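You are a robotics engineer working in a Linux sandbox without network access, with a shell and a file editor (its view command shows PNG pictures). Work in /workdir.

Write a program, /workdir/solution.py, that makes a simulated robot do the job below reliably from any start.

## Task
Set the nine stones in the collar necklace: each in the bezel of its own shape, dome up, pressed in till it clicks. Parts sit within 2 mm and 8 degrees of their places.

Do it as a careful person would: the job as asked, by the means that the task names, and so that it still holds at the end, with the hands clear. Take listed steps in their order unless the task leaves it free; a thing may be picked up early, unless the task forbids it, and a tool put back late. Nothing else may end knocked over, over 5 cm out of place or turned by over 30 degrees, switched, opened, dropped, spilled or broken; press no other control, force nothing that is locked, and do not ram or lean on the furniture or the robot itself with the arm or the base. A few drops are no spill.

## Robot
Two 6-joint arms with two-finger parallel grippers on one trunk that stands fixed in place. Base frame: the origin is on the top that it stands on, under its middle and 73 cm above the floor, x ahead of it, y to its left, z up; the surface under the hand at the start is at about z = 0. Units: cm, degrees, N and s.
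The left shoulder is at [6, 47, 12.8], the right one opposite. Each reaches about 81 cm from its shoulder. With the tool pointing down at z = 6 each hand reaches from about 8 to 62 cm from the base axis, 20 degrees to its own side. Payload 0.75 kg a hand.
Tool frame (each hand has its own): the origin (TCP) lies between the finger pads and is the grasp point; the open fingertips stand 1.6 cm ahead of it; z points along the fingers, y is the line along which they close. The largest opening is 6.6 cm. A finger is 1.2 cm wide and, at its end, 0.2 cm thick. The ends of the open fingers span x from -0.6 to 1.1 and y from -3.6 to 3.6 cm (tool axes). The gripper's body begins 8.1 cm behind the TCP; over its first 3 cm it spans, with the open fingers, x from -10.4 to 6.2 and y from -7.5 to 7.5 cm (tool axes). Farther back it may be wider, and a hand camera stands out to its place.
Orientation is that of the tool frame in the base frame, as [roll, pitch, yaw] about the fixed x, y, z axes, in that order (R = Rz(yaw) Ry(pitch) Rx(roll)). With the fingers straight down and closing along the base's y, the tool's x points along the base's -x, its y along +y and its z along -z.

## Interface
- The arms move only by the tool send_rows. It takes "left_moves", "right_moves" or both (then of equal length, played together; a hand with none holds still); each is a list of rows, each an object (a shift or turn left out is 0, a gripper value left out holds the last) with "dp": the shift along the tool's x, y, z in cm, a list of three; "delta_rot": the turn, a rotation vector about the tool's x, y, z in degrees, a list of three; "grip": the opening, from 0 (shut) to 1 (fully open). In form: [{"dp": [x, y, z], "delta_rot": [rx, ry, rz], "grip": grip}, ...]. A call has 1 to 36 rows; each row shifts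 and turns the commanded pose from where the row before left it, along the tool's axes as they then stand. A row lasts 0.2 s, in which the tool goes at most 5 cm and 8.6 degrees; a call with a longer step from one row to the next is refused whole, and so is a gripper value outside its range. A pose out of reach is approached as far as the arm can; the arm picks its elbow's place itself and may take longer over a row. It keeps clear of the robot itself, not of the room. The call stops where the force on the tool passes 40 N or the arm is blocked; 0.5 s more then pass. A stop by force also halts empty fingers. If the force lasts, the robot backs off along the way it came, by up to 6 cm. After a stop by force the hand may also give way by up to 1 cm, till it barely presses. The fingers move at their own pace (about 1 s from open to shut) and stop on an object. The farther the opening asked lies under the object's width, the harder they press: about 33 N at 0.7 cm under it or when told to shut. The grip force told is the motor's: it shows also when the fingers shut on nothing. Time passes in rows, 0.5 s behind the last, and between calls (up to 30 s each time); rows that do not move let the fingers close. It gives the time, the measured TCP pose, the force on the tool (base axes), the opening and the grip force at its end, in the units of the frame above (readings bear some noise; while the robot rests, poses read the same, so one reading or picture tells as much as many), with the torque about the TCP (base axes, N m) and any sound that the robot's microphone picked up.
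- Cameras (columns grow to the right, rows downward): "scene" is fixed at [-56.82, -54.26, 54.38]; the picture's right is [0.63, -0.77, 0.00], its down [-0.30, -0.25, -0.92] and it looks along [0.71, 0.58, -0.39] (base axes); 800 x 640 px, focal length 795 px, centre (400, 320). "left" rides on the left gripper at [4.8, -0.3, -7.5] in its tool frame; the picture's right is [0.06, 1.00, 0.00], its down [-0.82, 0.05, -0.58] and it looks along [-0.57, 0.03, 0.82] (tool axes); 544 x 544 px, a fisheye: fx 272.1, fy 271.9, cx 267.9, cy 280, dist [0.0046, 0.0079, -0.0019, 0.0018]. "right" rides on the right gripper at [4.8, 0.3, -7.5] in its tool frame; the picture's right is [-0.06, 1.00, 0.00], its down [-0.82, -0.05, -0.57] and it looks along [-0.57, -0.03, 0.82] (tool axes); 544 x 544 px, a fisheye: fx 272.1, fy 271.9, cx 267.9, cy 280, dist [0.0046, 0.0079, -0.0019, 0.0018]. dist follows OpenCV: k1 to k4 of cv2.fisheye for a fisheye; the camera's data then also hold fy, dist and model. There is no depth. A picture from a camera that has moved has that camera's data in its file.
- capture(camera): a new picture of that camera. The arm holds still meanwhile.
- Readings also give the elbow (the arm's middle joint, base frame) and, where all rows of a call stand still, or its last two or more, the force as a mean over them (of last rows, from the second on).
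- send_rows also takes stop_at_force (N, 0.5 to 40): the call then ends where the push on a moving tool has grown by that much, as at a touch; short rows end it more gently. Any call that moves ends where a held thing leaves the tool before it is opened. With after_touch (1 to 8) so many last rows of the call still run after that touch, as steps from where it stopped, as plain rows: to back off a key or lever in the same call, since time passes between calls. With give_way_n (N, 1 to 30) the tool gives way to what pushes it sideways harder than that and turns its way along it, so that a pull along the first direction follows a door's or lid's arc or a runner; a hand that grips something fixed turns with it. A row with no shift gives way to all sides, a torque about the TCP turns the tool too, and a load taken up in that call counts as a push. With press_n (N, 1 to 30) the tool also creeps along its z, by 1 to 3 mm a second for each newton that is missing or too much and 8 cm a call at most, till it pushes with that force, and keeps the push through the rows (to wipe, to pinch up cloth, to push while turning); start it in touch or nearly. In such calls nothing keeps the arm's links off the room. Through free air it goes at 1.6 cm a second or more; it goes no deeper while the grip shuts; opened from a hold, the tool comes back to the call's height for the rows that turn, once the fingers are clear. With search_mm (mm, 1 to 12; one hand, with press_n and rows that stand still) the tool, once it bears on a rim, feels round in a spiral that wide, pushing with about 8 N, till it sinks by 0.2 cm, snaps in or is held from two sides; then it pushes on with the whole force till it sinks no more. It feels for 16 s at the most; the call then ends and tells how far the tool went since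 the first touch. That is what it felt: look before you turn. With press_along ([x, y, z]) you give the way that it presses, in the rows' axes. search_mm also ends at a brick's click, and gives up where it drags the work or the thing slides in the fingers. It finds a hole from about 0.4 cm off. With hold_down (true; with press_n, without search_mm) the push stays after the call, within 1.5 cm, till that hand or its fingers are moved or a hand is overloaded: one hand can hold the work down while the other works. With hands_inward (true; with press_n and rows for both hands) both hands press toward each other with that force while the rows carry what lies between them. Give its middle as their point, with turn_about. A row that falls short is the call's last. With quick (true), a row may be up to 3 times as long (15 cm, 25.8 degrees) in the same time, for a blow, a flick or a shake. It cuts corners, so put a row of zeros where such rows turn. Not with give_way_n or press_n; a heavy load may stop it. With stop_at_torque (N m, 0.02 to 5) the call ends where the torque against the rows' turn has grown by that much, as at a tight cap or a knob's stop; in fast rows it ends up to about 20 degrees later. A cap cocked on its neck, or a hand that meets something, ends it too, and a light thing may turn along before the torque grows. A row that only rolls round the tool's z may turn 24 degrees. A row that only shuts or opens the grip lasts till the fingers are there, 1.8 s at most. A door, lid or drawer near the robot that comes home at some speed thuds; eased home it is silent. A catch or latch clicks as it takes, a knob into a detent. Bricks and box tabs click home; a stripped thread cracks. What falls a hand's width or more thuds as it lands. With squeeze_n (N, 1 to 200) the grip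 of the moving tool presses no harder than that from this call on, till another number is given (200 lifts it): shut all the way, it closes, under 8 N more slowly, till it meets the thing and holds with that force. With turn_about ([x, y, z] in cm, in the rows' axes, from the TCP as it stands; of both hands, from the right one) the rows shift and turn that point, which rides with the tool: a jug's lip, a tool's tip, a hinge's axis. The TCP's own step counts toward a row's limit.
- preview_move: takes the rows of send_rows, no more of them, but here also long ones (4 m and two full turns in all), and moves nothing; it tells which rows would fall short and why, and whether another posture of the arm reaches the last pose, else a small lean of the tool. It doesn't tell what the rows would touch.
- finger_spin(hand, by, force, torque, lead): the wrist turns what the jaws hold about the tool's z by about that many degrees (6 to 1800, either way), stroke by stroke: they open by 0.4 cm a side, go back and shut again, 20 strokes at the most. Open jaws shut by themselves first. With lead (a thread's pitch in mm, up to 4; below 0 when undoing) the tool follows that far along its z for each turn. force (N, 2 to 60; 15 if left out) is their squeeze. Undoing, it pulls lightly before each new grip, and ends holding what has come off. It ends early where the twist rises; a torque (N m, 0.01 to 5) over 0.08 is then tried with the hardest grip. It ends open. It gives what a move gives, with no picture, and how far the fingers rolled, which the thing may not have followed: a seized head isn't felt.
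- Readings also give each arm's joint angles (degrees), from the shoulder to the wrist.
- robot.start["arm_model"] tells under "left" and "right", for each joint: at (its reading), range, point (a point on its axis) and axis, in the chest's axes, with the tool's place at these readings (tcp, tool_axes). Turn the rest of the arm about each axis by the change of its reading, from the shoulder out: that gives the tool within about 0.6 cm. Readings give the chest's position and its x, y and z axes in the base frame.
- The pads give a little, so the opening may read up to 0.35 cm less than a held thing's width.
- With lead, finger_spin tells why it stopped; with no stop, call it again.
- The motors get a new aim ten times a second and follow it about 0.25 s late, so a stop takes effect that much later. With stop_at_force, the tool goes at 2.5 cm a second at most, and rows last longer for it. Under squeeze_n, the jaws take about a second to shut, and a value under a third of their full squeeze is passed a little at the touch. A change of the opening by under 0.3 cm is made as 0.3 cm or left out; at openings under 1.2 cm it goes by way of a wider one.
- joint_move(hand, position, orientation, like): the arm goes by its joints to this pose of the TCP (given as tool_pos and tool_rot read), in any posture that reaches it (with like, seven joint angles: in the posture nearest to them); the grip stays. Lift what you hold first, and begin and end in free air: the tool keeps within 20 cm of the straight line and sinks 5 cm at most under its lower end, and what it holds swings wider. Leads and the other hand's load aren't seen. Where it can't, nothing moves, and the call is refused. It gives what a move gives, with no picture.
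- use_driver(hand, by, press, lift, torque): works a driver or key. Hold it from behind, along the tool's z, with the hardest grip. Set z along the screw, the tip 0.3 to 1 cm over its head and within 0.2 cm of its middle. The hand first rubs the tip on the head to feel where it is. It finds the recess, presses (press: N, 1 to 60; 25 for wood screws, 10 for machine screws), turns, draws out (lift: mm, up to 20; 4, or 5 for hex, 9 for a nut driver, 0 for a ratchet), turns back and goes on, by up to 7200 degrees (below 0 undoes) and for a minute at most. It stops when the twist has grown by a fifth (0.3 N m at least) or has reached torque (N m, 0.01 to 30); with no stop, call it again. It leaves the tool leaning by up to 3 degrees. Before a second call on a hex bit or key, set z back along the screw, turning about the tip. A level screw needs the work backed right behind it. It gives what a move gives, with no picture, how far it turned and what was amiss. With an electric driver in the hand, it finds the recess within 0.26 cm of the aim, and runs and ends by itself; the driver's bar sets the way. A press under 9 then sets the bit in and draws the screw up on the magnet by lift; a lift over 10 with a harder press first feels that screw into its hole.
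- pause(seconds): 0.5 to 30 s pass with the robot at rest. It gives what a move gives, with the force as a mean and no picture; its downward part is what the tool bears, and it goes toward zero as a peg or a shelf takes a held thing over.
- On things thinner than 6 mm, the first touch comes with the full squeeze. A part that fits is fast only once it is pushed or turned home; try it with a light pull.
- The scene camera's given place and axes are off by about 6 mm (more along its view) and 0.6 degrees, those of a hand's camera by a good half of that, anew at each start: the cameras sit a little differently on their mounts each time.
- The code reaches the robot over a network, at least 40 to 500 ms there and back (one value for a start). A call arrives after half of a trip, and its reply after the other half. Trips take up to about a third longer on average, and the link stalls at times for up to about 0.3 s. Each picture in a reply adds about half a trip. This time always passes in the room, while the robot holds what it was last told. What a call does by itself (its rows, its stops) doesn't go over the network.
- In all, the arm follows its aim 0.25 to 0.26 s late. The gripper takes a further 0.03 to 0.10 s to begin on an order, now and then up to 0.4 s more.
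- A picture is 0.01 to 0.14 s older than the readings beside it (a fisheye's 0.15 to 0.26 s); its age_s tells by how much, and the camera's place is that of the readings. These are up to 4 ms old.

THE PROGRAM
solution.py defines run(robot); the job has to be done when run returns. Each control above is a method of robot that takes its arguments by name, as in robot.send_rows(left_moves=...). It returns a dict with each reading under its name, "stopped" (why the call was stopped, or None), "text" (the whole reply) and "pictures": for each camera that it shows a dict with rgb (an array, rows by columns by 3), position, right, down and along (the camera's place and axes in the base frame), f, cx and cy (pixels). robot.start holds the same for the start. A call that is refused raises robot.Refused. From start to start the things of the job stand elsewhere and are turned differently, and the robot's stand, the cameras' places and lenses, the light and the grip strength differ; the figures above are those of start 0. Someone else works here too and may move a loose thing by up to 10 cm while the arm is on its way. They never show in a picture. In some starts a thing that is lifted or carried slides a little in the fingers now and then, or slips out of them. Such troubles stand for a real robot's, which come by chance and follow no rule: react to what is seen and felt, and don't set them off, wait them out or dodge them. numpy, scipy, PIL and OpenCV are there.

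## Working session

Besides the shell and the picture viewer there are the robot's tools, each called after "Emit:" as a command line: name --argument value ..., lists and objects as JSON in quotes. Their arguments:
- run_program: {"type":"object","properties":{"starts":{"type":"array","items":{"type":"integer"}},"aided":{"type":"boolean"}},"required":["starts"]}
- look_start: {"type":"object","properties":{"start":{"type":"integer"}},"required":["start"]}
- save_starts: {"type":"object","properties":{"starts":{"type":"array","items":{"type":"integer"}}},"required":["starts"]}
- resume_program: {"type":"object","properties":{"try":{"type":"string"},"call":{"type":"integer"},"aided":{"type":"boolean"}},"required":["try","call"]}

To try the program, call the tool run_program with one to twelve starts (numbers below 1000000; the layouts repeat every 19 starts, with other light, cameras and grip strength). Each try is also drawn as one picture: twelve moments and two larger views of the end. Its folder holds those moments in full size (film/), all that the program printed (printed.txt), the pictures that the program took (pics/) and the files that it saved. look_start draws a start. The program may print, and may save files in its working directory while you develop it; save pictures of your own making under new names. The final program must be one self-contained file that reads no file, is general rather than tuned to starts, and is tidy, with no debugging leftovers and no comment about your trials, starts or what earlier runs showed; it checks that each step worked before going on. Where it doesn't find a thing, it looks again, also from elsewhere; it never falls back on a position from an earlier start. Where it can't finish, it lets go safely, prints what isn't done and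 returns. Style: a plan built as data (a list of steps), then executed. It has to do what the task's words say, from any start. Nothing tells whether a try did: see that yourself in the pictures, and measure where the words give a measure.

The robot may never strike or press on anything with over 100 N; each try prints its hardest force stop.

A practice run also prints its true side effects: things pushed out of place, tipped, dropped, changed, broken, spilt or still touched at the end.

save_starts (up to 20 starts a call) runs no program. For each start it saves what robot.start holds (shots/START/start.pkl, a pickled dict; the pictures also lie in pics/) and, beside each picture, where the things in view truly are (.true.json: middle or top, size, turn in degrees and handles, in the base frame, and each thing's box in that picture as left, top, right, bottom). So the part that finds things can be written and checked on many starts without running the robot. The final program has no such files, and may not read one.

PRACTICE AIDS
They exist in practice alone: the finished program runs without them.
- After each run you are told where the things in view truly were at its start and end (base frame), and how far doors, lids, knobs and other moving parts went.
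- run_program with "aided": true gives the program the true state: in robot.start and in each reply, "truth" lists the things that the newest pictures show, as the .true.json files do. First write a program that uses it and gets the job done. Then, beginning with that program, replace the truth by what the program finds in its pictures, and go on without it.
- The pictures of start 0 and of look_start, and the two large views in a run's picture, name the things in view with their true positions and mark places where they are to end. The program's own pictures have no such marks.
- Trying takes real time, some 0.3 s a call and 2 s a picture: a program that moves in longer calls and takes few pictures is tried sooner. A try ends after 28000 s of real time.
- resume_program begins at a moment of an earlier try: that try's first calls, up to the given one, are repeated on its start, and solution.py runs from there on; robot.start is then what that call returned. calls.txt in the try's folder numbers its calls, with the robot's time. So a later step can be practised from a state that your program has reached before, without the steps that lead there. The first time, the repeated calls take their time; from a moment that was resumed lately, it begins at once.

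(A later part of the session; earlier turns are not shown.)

View /workdir/v/m.png

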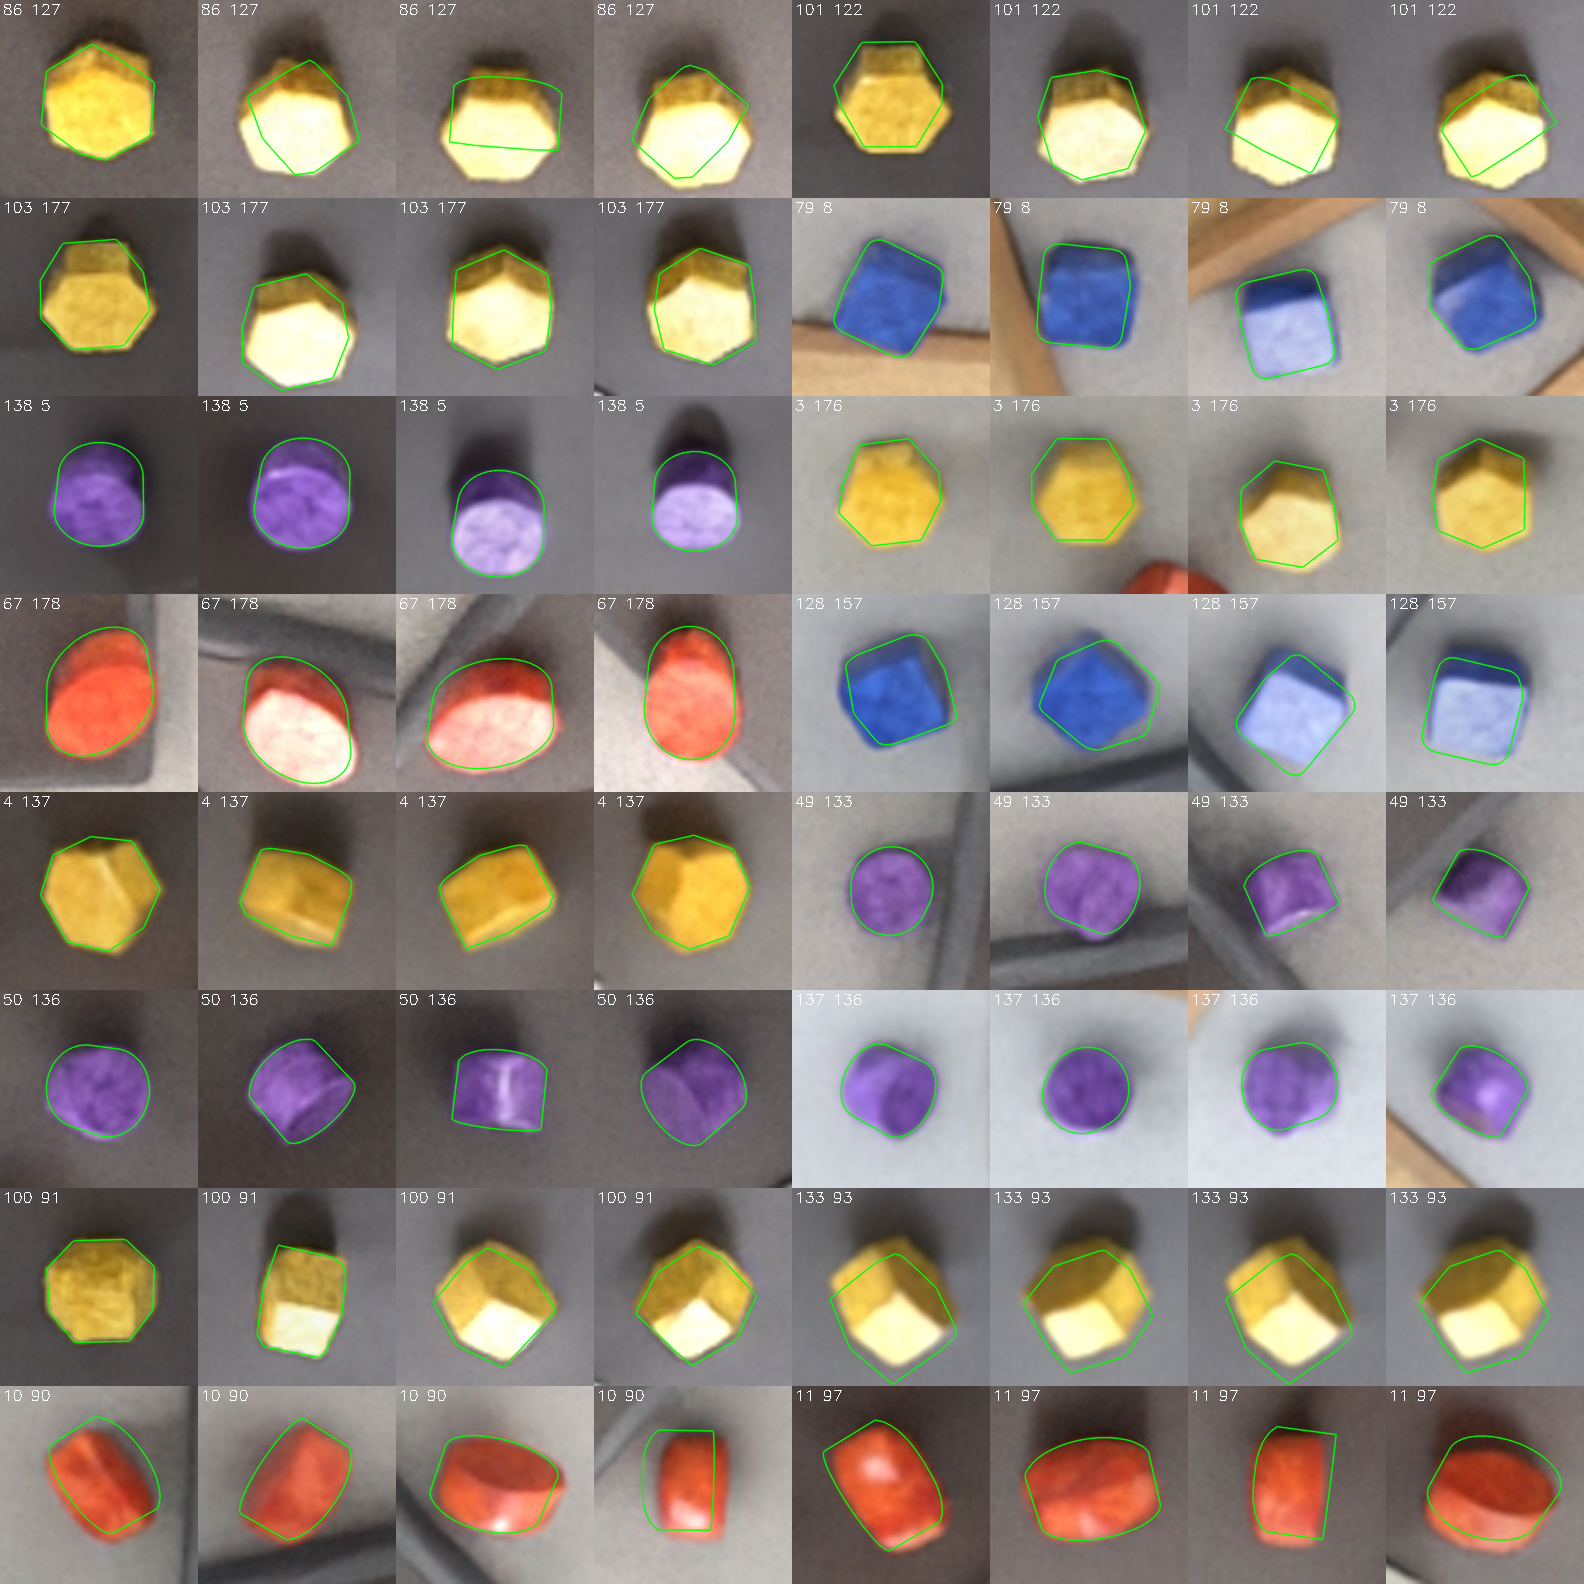

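```bash
cd /workdir; ls; ls dev dev/old; wc -l dev/p*.py; cat dev/build.sh; cat dev/x6.py
```

```text
__pycache__
dev
mont.py
pics
runs
shots
solution.py
start0
summ.py
v
dev:
a.py
an1.py
an2.py
an3.py
an4.py
an5.py
b.py
ba.py
ba0.pkl
ba1.pkl
ba2.py
build.sh
cal.py
cal2.py
calpics.pkl
clean.py
col.py
collect.py
e1.py
e2.py
e3.py
ed.py
ev3.py
ev3_0.pkl
ev3_1.pkl
ev4.py
ev5.py
ev6.py
ev7.py
explib.py
fg.py
fing.pkl
fitlag.py
fitmesh.py
fitmesh2.py
inh2.py
inhand.py
kin.py
lib.py
logwrap.py
lookouts.pkl
mesh.pkl
mkres.py
mot.py
old
ov.py
p1_geometry.py
p2_vision.py
p3_arm.py
p4_job.py
plot.py
r1.py
r2.py
r3.py
r4.py
r5.py
r6.py
r7.py
r8.py
s1.py
s2.py
solution_dev_keep.py
st.py
stone.pkl
sv20.pkl
t1.py
t2.py
vis.py
x1.py
x2.py
x3.py
x4.py
x5.py
x6.py

dev/old:
p1_geometry.py
p2_vision.py
p3_arm.py
p4_job.py
v17
v19
  229 dev/p1_geometry.py
  324 dev/p2_vision.py
  313 dev/p3_arm.py
  611 dev/p4_job.py
   13 dev/plot.py
 1490 total
#!/bin/bash
# build.sh [final | extra.py]
cd /workdir/dev
cat p1_geometry.py p2_vision.py p3_arm.py p4_job.py > clean.py
cp clean.py ../solution.py
if [ "$1" != final ]; then
  [ -n "$1" ] && cat $1 >> ../solution.py
  echo "_STEPS='find_necklace calibrate find_stones locate survey pick_up pick_up_awkward carry lower_in check_seat set_aside put_down press inspect return_to_bezel'.split()" >> ../solution.py
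  cat logwrap.py >> ../solution.py
fi
python3 -m py_compile ../solution.py && wc -l ../solution.py


# ---- development: drops injected to exercise the recovery
_carry=Job.carry; _count=Counter(); _rng=np.random.default_rng()
def _dropping(self,order):
    _count[order.bezel]+=1
    if _count[order.bezel]==1 and _rng.random()<0.55:
        arm=order.arm; goal=at_height(self.goal(order),CARRY)@inverse(order.held)
        mid=at_height(arm.hand,goal[2,3]); mid[:2,3]+=_rng.uniform(0.25,0.92)*(goal[:2,3]-mid[:2,3])
        self.travel(arm,mid,height=CARRY+GRIP_HEIGHT)
        arm.send([{"grip":(arm.opening+0.8)/6.6,"dp":[0.3,0,0]},{"dp":[0.8,0,0]},{"dp":[0.8,0,0]}])
        arm.aim=None
        raise Trouble(f'INJECTED drop {order.stone.shape.name} {mid[:3,3]}')
    _carry(self,order)
Job.carry=_dropping
```

```bash
cd /workdir; cat dev/p1_geometry.py; cat dev/p3_arm.py
```

```text
"""Set nine stones in the bezels of a collar necklace.

The necklace's outline serves as the reference: fitted to the hand cameras' pictures, it gives each
arm's true pose, from which the errors of the arm's readings are worked out. A stone is found by its
colour, measured by its outline, gripped by its wall, measured again in the fingers right over its
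bezel, lowered in and pressed till it clicks.

Lengths are in cm, angles in degrees, forces in N. A pose is a 4 x 4 matrix; a twist is a shift and a
rotation vector, six numbers.
"""
from collections import Counter
from dataclasses import dataclass, field
from itertools import product

import cv2
import numpy as np
from scipy import linalg, ndimage, optimize
from scipy.interpolate import CubicSpline
from scipy.spatial.transform import Rotation


# ---------------------------------------------------------------------------------------------------
# Poses

def pose(shift=(0, 0, 0), turn=(0, 0, 0)):
    matrix = np.eye(4)
    matrix[:3, :3] = cv2.Rodrigues(np.radians(np.asarray(turn, float)))[0]
    matrix[:3, 3] = shift
    return matrix


def level(shift, yaw=0.0):
    return pose(shift, (0, 0, yaw))


def leaning(angle):
    return pose(turn=(0, angle, 0))


def from_twist(twist):
    return pose(twist[:3], twist[3:])


def to_twist(matrix):
    return np.r_[matrix[:3, 3], Rotation.from_matrix(matrix[:3, :3]).as_rotvec(degrees=True)]


def inverse(matrix):
    return np.linalg.inv(matrix)


def transform(matrix, points):
    return np.asarray(points) @ matrix[:3, :3].T + matrix[:3, 3]


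def yaw_of(matrix):
    return np.degrees(np.arctan2(matrix[1, 0], matrix[0, 0]))


def tilt_of(matrix):
    return np.degrees(np.arccos(np.clip(matrix[2, 2], -1, 1)))


def wrap(angle, period=360.0):
    return (angle + period / 2) % period - period / 2


def raised(matrix, by):
    return pose((0, 0, by)) @ matrix


def at_height(matrix, z):
    return raised(matrix, z - matrix[2, 3])


def apart(a, b):
    """Level distance between two poses."""
    return np.linalg.norm(a[:2, 3] - b[:2, 3])


def unit(vectors):
    return vectors / np.maximum(np.linalg.norm(vectors, axis=-1, keepdims=True), 1e-9)


def across(vectors):
    """Plane vectors, turned clockwise by a right angle."""
    return np.stack([vectors[..., 1], -vectors[..., 0]], -1)


def with_z(xy, z):
    return np.c_[xy, np.broadcast_to(z, len(xy))]


FACE_DOWN = pose(turn=(180, 0, 0))


# ---------------------------------------------------------------------------------------------------
# Shapes of the parts. A stone's frame lies in the middle of its flat foot. The necklace's frame lies
# on the table under the middle of its pad, with x towards the clasp; a set stone has the same axes.

STONE_HEIGHT = 1.4
STONE_MIDDLE = np.array([0, 0, 0.65])
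BOARD_TOP, BOARD_RIM, PAD_TOP, PLATE_TOP, BEZEL_RIM, SEAT = 0.9, 1.2, 2.4, 2.58, 2.9, 2.6
PAD_HALF = np.array([10.0, 10.8])
BEZEL_PLAY = 0.045
COLOUR_FRINGE = 0.058  # a stone's colour ends this far inside its true outline


def circle(count):
    angles = np.arange(count) * 2 * np.pi / count
    return np.c_[np.cos(angles), np.sin(angles)]


def rounded_polygon(sides, apothem, corner):
    angles = (np.arange(sides)[:, None] + 0.5) * 2 * np.pi / sides
    centres = (apothem - corner) / np.cos(np.pi / sides) * np.exp(1j * angles)
    points = (centres + corner * np.exp(1j * (angles + np.linspace(-1, 1, 5) * np.pi / sides))).ravel()
    return np.c_[points.real, points.imag]


def teardrop():
    radii = [1.679, 1.455, 1.245, 1.191, 1.251, 1.409, 1.563, 1.608, 1.598]
    spline = CubicSpline(np.arange(17) * np.pi / 8, radii + radii[-2::-1], bc_type="periodic")
    return circle(48) * spline(np.arange(48) * np.pi / 24)[:, None]


def trace(loop, spacing):
    """Walks round a closed polygon: each point's two corners, its share of the second, its normal."""
    edges = np.roll(loop, -1, 0) - loop
    lengths = np.linalg.norm(edges, axis=1)
    ends = np.r_[0, np.cumsum(lengths)]
    along = np.arange(0, ends[-1], spacing)
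    first = np.searchsorted(ends, along, "right") - 1
    share = ((along - ends[first]) / lengths[first])[:, None]
    normals = across(unit(edges[first]))
    normals *= np.sign(np.sum((loop[first] - loop.mean(0)) * normals, axis=1))[:, None]
    return first, (first + 1) % len(loop), share, normals


@dataclass(eq=False)
class Shape:
    name: str
    outline: np.ndarray
    period: float  # the turn after which it looks the same
    wall: tuple  # the heights between which its side shows upright
    hues: tuple
    grip_yaws: range  # directions, in its frame, that the tool's x may take
    grip_x: float = 0.0  # where it is widest
    mesh: np.ndarray = field(init=False)

    def __post_init__(self):
        seen = self.outline - COLOUR_FRINGE * unit(self.outline)
        low, high = self.wall
        rings = [with_z(seen, low)]
        for angle in np.radians([0, 30, 45, 60, 89]):
            z = high + (STONE_HEIGHT - high) * np.sin(angle) ** 1.43
            rings.append(with_z(seen * (0.505 + 0.495 * np.cos(angle) ** 1.43), z))
        self.mesh = np.vstack(rings)

    @property
    def radius(self):
        return np.linalg.norm(self.outline, axis=1).mean()

    @property
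    def width(self):
        """Between the fingers that hold it."""
        return np.ptp(self.outline @ level((0, 0, 0), self.grip_yaws[0])[:2, 1])


TEARDROP = Shape("teardrop", teardrop(), 360, (0.02, 1.13), (155, 198), range(0, 360, 180), -0.45)
OVAL = Shape("oval", circle(48) * [1.25, 0.9], 180, (0.0, 1.11), (-15, 20), range(0, 360, 180))
SQUARE = Shape("square", rounded_polygon(4, 0.9, 0.33), 90, (0.06, 1.13), (208, 242), range(0, 360, 90))
HEXAGON = Shape("hexagonal", rounded_polygon(6, 0.95, 0.09), 60, (0.13, 1.2), (36, 66), range(30, 360, 60))
ROUND = Shape("round", circle(48) * 0.85, 15, (0.15, 1.2), (248, 305), range(0, 360, 15))
SHAPES = (TEARDROP, OVAL, SQUARE, HEXAGON, ROUND)


@dataclass(eq=False)
class Bezel:
    shape: Shape
    x: float
    y: float

    @property
    def seat(self):
        return pose((self.x, self.y, SEAT))


BEZELS = [Bezel(TEARDROP, -5.821, 0.0)] + [
    Bezel(shape, x, side * y)
    for shape, x, y in ((OVAL, -4.663, 3.216), (SQUARE, -2.756, 5.754), (HEXAGON, -0.124, 7.25), (ROUND, 2.762, 7.607))
    for side in (1, -1)]


def plate_edges():
    """The outer and the inner arc of the collar's plate."""
    outer, inner = np.radians(np.linspace(75, 285, 106)), np.radians(np.linspace(85, 275, 76))
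    bulge = 1 + 0.013 * np.cos(3 * outer) + 0.003 * np.cos(4 * outer)
    return (np.c_[1.775 + 10.015 * bulge * np.cos(outer), 9.014 * bulge * np.sin(outer)],
            np.c_[2.537 + 5.84 * np.cos(inner), 6.306 * np.sin(inner)])


def necklace_edges(empty_bezels):
    """Rows of x, y, the direction from light to dark, the height seen from either side, and a weight."""
    parts = []

    def add(xy, to_dark, z_from_light, z_from_dark, weight):
        parts.append(np.c_[xy, to_dark, np.tile([z_from_light, z_from_dark, weight], (len(xy), 1))])

    for arc, side in zip(plate_edges(), (1, -1)):
        add(arc, side * across(unit(np.gradient(arc, axis=0))), PLATE_TOP, 2.51, 1.0)
    for bezel in empty_bezels:
        outline = bezel.shape.outline
        first, second, share, normals = trace(outline, 0.2)
        xy = outline[first] * (1 - share) + outline[second] * share + BEZEL_PLAY * normals
        add(xy + [bezel.x, bezel.y], -normals, BEZEL_RIM, 2.85, 0.7)
    for normal in np.array([[1, 0], [0, 1], [-1, 0], [0, -1]]):
        xy = (normal + np.linspace(-0.9, 0.9, 40)[:, None] * across(normal)) * PAD_HALF
        add(xy, np.tile(-normal, (len(xy), 1)), 0.77, 2.12, 0.3)
    return np.vstack(parts)


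# A finger, in the tool's frame with y counted from its pad: the two corners of its tip, and a point on
# each of the two long edges that the hand's camera sees.
FINGER = np.array([[0.882, 0.005, 1.6], [-0.14, -0.017, 1.6], [1.493, 1.7, -1.795], [-1.799, 0.446, -3.0]])
FINGERTIP = np.array([0.3, 0.0, 1.6])
FULL_OPENING = 6.6


# ---------------------------------------------------------------------------------------------------
# Arms. The hand's frame lies between the fingertips, with x towards the camera and z up the fingers.

HAND = pose(FINGERTIP) @ FACE_DOWN  # in the tool's frame
MOVING_JOINTS = [0, 1, 3, 4, 5, 6]  # of the seven that are read
STIFFNESS = np.array([43, 265, 227, 78, 37, 10.4])  # N m for each radian that a joint is held off its aim
ELBOW_WEIGHT, HAND_WEIGHT = 5.5, 8.7
FRICTION = np.array([0.28, 0.12, 0.12, 0, 0, 0])  # how far a joint trails its aim
LOAD_FRICTION = np.array([0, 0.48, 0.48, 0, 0, 0])  # and by what share of its sag besides
STICKING = np.array([0.05, 0.05, 0.06, 0, 0, 0])  # a joint doesn't follow a smaller step
SCATTER = np.array([0.06, 0.13, 0.17, 0.1, 0.18, 0.22])  # of where a joint comes to rest
# What the readings may be off by: the six joints, the arm's stand and the hand on the wrist.
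ERROR_SIGMAS = np.r_[1, 0.7, 1, 3, 3, 3, 3, 3, 1.2, 0.2, 0.2, 4, 0.15, 0.15, 0.15, 0.35, 0.35, 0.35]
SIGHTING_SIGMAS = np.array([0.03, 0.03, 0.04, 0.15, 0.15, 0.15])
ROW_SHIFT, ROW_TURN, MOST_ROWS = 3.2, 6.5, 36
BODY_MARGIN = 0.6  # kept from where the robot itself would stop the hand
STILL = {"dp": [0, 0, 0]}


class Trouble(Exception):
    """A step did not work."""


def row(start, end):
    step = to_twist(inverse(start) @ end)
    return {"dp": step[:3].tolist(), "delta_rot": step[3:].tolist()}


class Lag:
    """Learns, with a Kalman filter for each joint, by how much more than expected its aim has to lead it:
    at all times, and along the way that it turns."""

    def __init__(self):
        self.state = np.zeros((6, 2))
        self.spread = np.zeros((6, 2, 2))
        self.doubt(0.3)

    def lead(self, way):
        return self.state[:, 0] + way * self.state[:, 1]

    def doubt(self, by):
        self.spread[:, 0, 0] += by ** 2
        self.spread[:, 1, 1] += (0.5 * by * (FRICTION > 0)) ** 2

    def learn(self, step, way, short):
        size = min(abs(step[:5]).max() + 0.2 * abs(step[5]), 50)
        self.doubt(0.025 + 0.003 * size)
        terms = np.c_[np.ones(6), way] * ((way != 0) | (FRICTION == 0))[:, None]
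        gain = np.einsum("jab,jb->ja", self.spread, terms)
        variance = np.sum(gain * terms, axis=1) + SCATTER ** 2 + (0.004 * size) ** 2
        self.state += gain * (np.clip(short, -0.6, 0.6) / variance)[:, None]
        self.spread -= np.einsum("ja,jb,j->jab", gain, gain, 1 / variance)


class Arm:
    """One arm: where its hand truly is, what its camera sees, and moves that allow for its soft joints."""

    def __init__(self, robot, side):
        self.robot, self.side = robot, side
        self.sign = 1 if side == "left" else -1
        start, model = robot.start, robot.start["arm_model"][side]
        chest = pose(start["chest position"])
        chest[:3, :3] = np.transpose(start["chest axes"])
        self.zero = np.array(model["at"])[MOVING_JOINTS]
        self.limits = np.array(model["range"])[MOVING_JOINTS]
        self.pivots = transform(chest, model["point"])[MOVING_JOINTS]
        self.axes = unit(np.array(model["axis"])[MOVING_JOINTS] @ chest[:3, :3].T)
        self.tool = chest @ pose(model["tcp"])
        self.tool[:3, :3] = Rotation.from_matrix(chest[:3, :3] @ np.transpose(model["tool_axes"])).as_matrix()
        self.clicks = 0
        self.read(start)

        self.lag = Lag()
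        self.aim = None  # the commanded pose, where it is known
        self.mount = inverse(self.reading) @ camera_pose(start["pictures"][side])
        self.finger_fits, self.sightings = [], []
        self.errors, self.centre = np.zeros(len(ERROR_SIGMAS)), np.eye(4)

    # Kinematics

    def chain(self, joints):
        """The tool's pose as it is read at these joint angles, and each joint's axis and a point on it."""
        link, axes, pivots = np.eye(4), [], []
        for axis, pivot, angle in zip(self.axes, self.pivots, joints - self.zero):
            axes.append(link[:3, :3] @ axis)
            pivots.append(transform(link, pivot))
            turn = pose(turn=axis * angle)
            turn[:3, 3] = pivot - turn[:3, :3] @ pivot
            link = link @ turn
        return link @ self.tool, np.array(axes), np.array(pivots)

    def tool_and_slopes(self, joints):
        tool, axes, pivots = self.chain(joints)
        return tool, np.c_[np.radians(np.cross(axes, tool[:3, 3] - pivots)), axes].T

    def solve(self, tool, joints):
        """The joint angles, near the given ones, at which the tool is read at this pose."""
        for _ in range(40):
            now, slopes = self.tool_and_slopes(joints)
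            miss = np.r_[tool[:3, 3] - now[:3, 3], to_twist(tool @ inverse(now))[3:]]
            step = np.linalg.solve(slopes.T @ slopes + 1e-6 * np.eye(6), slopes.T @ miss)
            joints = joints + step * 10 / max(abs(step).max(), 10)
            if abs(step).max() < 1e-4:
                break
        return joints

    def ends(self, errors):
        """What comes before and what after the chain of joints, to give the hand's true pose."""
        return self.centre @ from_twist(errors[6:12]) @ inverse(self.centre), from_twist(errors[12:]) @ HAND

    def hand_at(self, joints, errors):
        before, after = self.ends(errors)
        return before @ self.chain(joints + errors[:6])[0] @ after

    def tool_for(self, hand):
        before, after = self.ends(self.errors)
        return inverse(before) @ hand @ inverse(after)

    def joints_for(self, hand):
        joints = self.solve(self.tool_for(hand), self.joints) - self.errors[:6]
        return np.r_[joints[:5], wrap(joints[5])]

    @property
    def hand(self):
        return self.hand_at(self.joints, self.errors)

    def spare_reach(self, hand):
        """How much farther the arm could stretch with its hand at this pose."""
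        shoulder, elbow, wrist = self.pivots[[1, 2, 4]]
        there = transform(self.tool_for(hand) @ inverse(self.tool), wrist)
        return np.linalg.norm(elbow - shoulder) + np.linalg.norm(wrist - elbow) - np.linalg.norm(there - shoulder)

    def reaches(self, hand):
        if self.spare_reach(hand) < 0.6:
            return False
        joints = self.joints_for(hand)
        return bool(np.all((joints > self.limits[:, 0] + 2) & (joints < self.limits[:, 1] - 2)))

    def path(self, first, last):
        """Joint angles, a set for each row, that take the tool in a straight line from one set to another."""
        unrolled = np.r_[np.ones(5), 0]
        start, end = self.chain(first * unrolled)[0], self.chain(last * unrolled)[0]
        shift, turn, roll = end[:3, 3] - start[:3, 3], to_twist(end @ inverse(start))[3:], last[5] - first[5]
        roll_axis = self.chain(first)[1][5]
        size = max(np.linalg.norm(shift) / ROW_SHIFT, np.linalg.norm(turn + roll * roll_axis) / ROW_TURN)
        count = 2 if size < 1 else int(np.ceil(size + 2))
        paces = np.minimum(np.minimum(np.arange(count) + 1, count - np.arange(count)), 3)
        joints, path = first * unrolled, []
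        for share in np.cumsum(paces) / paces.sum():
            tool = pose(turn=share * turn) @ start
            tool[:3, 3] = start[:3, 3] + share * shift
            joints = self.solve(tool, joints)
            path.append(joints + (1 - unrolled) * (first[5] + share * roll))
        return path

    def without_sticking(self, goal):
        """Nearly the same place, reached with no joint making a step that it wouldn't follow."""
        slopes = self.tool_and_slopes(goal)[1] * np.array([1, 1, 0.5, 0.03, 0.03, 0.03])[:, None]
        step = wanted = goal - self.joints
        free = np.ones(6, bool)
        while np.any(small := free & (abs(step) < STICKING)):
            free[np.argmax(small)] = False
            step = np.zeros(6)
            step[free] = np.linalg.lstsq(slopes[:, free], slopes @ wanted, rcond=None)[0]
        return self.joints + step

    def aim_for(self, joints, way=0, force=0):
        """The pose to command, so that the joints, turning this way, rest at these angles and push down."""
        tool, axes, pivots = self.chain(joints)

        def give(point, weight):
            return np.degrees(np.sum(axes * np.cross(point - pivots, (0, 0, -weight)), axis=1) / 100 / STIFFNESS)

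        sag = give(pivots[2], ELBOW_WEIGHT) * (np.arange(6) < 2) + give((pivots[4] + tool[:3, 3]) / 2, HAND_WEIGHT)
        lead = way * (FRICTION + LOAD_FRICTION * abs(sag)) + self.lag.lead(way)
        return self.chain(joints - sag + lead + give(tool[:3, 3], force))[0]

    # Seeing

    @property
    def calibrated(self):
        return len(self.sightings) >= 3 and bool(self.finger_fits)

    def picture(self, data):
        return Picture(data, self.hand @ inverse(HAND) @ self.mount, self.mount, self.opening)

    def look(self):
        return self.picture(self.robot.capture(camera=self.side)["pictures"][self.side])

    def measure_mount(self, data):
        """Works out, from a picture of the open fingers, where the camera sits on the hand."""
        fit = fit_fingers(self.picture(data), self.mount, self.opening)
        if fit.match > 0.5:
            self.finger_fits.append(fit)
            self.mount[:3, 3] = np.average([inverse(fit.pose)[:3, 3] for fit in self.finger_fits], axis=0,
                                           weights=[fit.match ** 12 for fit in self.finger_fits])

    def calibrate(self, necklace, fit):
        """Adds a sighting of the necklace, and works out the readings' errors anew from all of them."""
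        if not self.sightings:
            self.centre = necklace
        whiten = inverse(np.linalg.cholesky(fit.spread + np.diag(SIGHTING_SIGMAS ** 2)))
        self.sightings.append((self.joints, necklace, inverse(fit.pose), whiten))

        def misses(errors):
            rows = [errors / ERROR_SIGMAS]
            for joints, where, camera, weights in self.sightings:
                expected = inverse(self.hand_at(joints, errors) @ inverse(HAND) @ self.mount) @ where
                rows.append(weights @ to_twist(camera @ expected))
            return np.concatenate(rows)

        self.errors = optimize.least_squares(misses, self.errors, loss="soft_l1", f_scale=2, ftol=1e-5).x

    # Moving

    def read(self, reply):
        self.reading = pose(reply[f"{self.side}_tool_pos"])
        self.reading[:3, :3] = Rotation.from_euler("xyz", reply[f"{self.side}_tool_rot"], degrees=True).as_matrix()
        self.joints = self.solve(self.reading, np.array(reply[f"{self.side}_joint angles"])[MOVING_JOINTS])
        self.opening = reply[f"{self.side}_width"]
        self.upward_force = reply[f"{self.side}_wrist_force"][2]
        self.clicks += any(line.startswith("heard") and ("snap" in line or "click" in line)
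                           for line in reply.get("text", "").splitlines())

    def send(self, rows):
        aim, self.aim = self.aim, None
        for first in range(0, len(rows), MOST_ROWS):
            reply = self.robot.send_rows(**{f"{self.side}_moves": rows[first:first + MOST_ROWS]})
            self.read(reply)
            if reply["stopped"] or "out of reach" in reply["text"]:
                raise Trouble(f"the {self.side} arm didn't finish its move ({reply['stopped'] or 'out of reach'})")
        self.aim = aim

    def know_aim(self):
        """Rows count from the commanded pose, which isn't read: where it isn't known, it is set anew."""
        if self.aim is None:
            aim = self.aim_for(self.joints)
            angles = Rotation.from_matrix(aim[:3, :3]).as_euler("xyz", degrees=True)
            try:
                self.read(self.robot.joint_move(hand=self.side, position=aim[:3, 3].tolist(), orientation=angles.tolist(),
                                                like=np.insert(self.joints, 2, 0).tolist()))
                self.aim = aim
            except self.robot.Refused:
                self.aim = self.reading

    def rows_to(self, aim, least=1):
        start, whole = self.aim, to_twist(inverse(self.aim) @ aim)
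        count = max(int(max(np.linalg.norm(whole[:3]) / 4.8, np.linalg.norm(whole[3:]) / 8.4)) + 1, least)
        aims = [start @ from_twist(whole * step / count) for step in range(count + 1)]
        self.aim = aim
        return list(map(row, aims, aims[1:]))

    def clears_body(self, hands):
        """Whether the hand, as wide as it is now, can go through these poses and keep clear of the robot."""
        if not all(map(self.reaches, hands)):
            return False
        self.know_aim()
        corners = [self.joints] + [self.joints_for(hand) for hand in hands]
        aims = [self.aim]
        for joints in (j for leg in zip(corners, corners[1:]) for j in self.path(*leg)[::-4][::-1]):
            aim = self.aim_for(joints)
            to_body = min((self.pivots[0, :2] - aim[:2, 3], -aim[:2, 3]), key=np.linalg.norm)
            aims.append(pose(np.r_[BODY_MARGIN * unit(to_body), 0]) @ aim)
        reply = self.robot.preview_move(**{f"{self.side}_moves": list(map(row, aims, aims[1:]))[:MOST_ROWS]})
        return "fall short" not in reply["text"]

    def move(self, hand, touching=False):
        """Moves the hand to a true pose, and learns from where it comes to rest unless it may touch there."""
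        if not self.reaches(hand):
            raise Trouble(f"the {self.side} arm doesn't reach {hand[:3, 3].round(1)}")
        self.know_aim()
        start, goal = self.joints, self.without_sticking(self.joints_for(hand))
        rows, way, last = [], np.zeros(6), start
        for joints in self.path(start, goal):
            moved = abs(joints - last) > 0.9 * STICKING
            way, last = np.where(moved, np.sign(joints - last), way), np.where(moved, joints, last)
            rows += self.rows_to(self.aim_for(joints, way))
        self.send(rows + [STILL] * 2)
        if touching:
            return
        if self.upward_force > 8 and self.hand[2, 3] > hand[2, 3] + 0.3:
            self.move(raised(self.hand, 0.4), touching=True)
            raise Trouble(f"the {self.side} hand came down on something")
        self.lag.learn(goal - start, way, goal - self.joints)

    def miss(self, hand):
        """How far the hand is from a pose, sideways or in height."""
        return max(apart(self.hand, hand), abs(self.hand[2, 3] - hand[2, 3]) / 1.5)

    def come_down(self, hand, within):
        """Reaches a pose exactly: from above, so that no joint has to turn back, and anew if it is missed."""
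        for leeway in (1, 1.2, 1.5, 2, 2.5, 3):
            self.move(raised(hand, 0.6))
            self.move(hand)
            if self.miss(hand) < leeway * within:
                return
        raise Trouble(f"the {self.side} hand didn't get to {hand[:3, 3].round(1)}")

    def push(self, hand, force):
        """Aims so far beyond a pose that the soft joints, held there, push straight down with this force."""
        goal = self.joints_for(hand)
        way = np.sign(self.joints_for(raised(hand, -1)) - goal) * (LOAD_FRICTION > 0) * (force > 0)
        self.know_aim()
        self.send(self.rows_to(self.aim_for(goal, way, force), 4) + [STILL] * 2)

    def grip(self, opening):
        self.send([{"grip": min(opening / FULL_OPENING, 1)}])

    def open(self):
        if self.opening < FULL_OPENING - 0.3:
            self.grip(FULL_OPENING)
```

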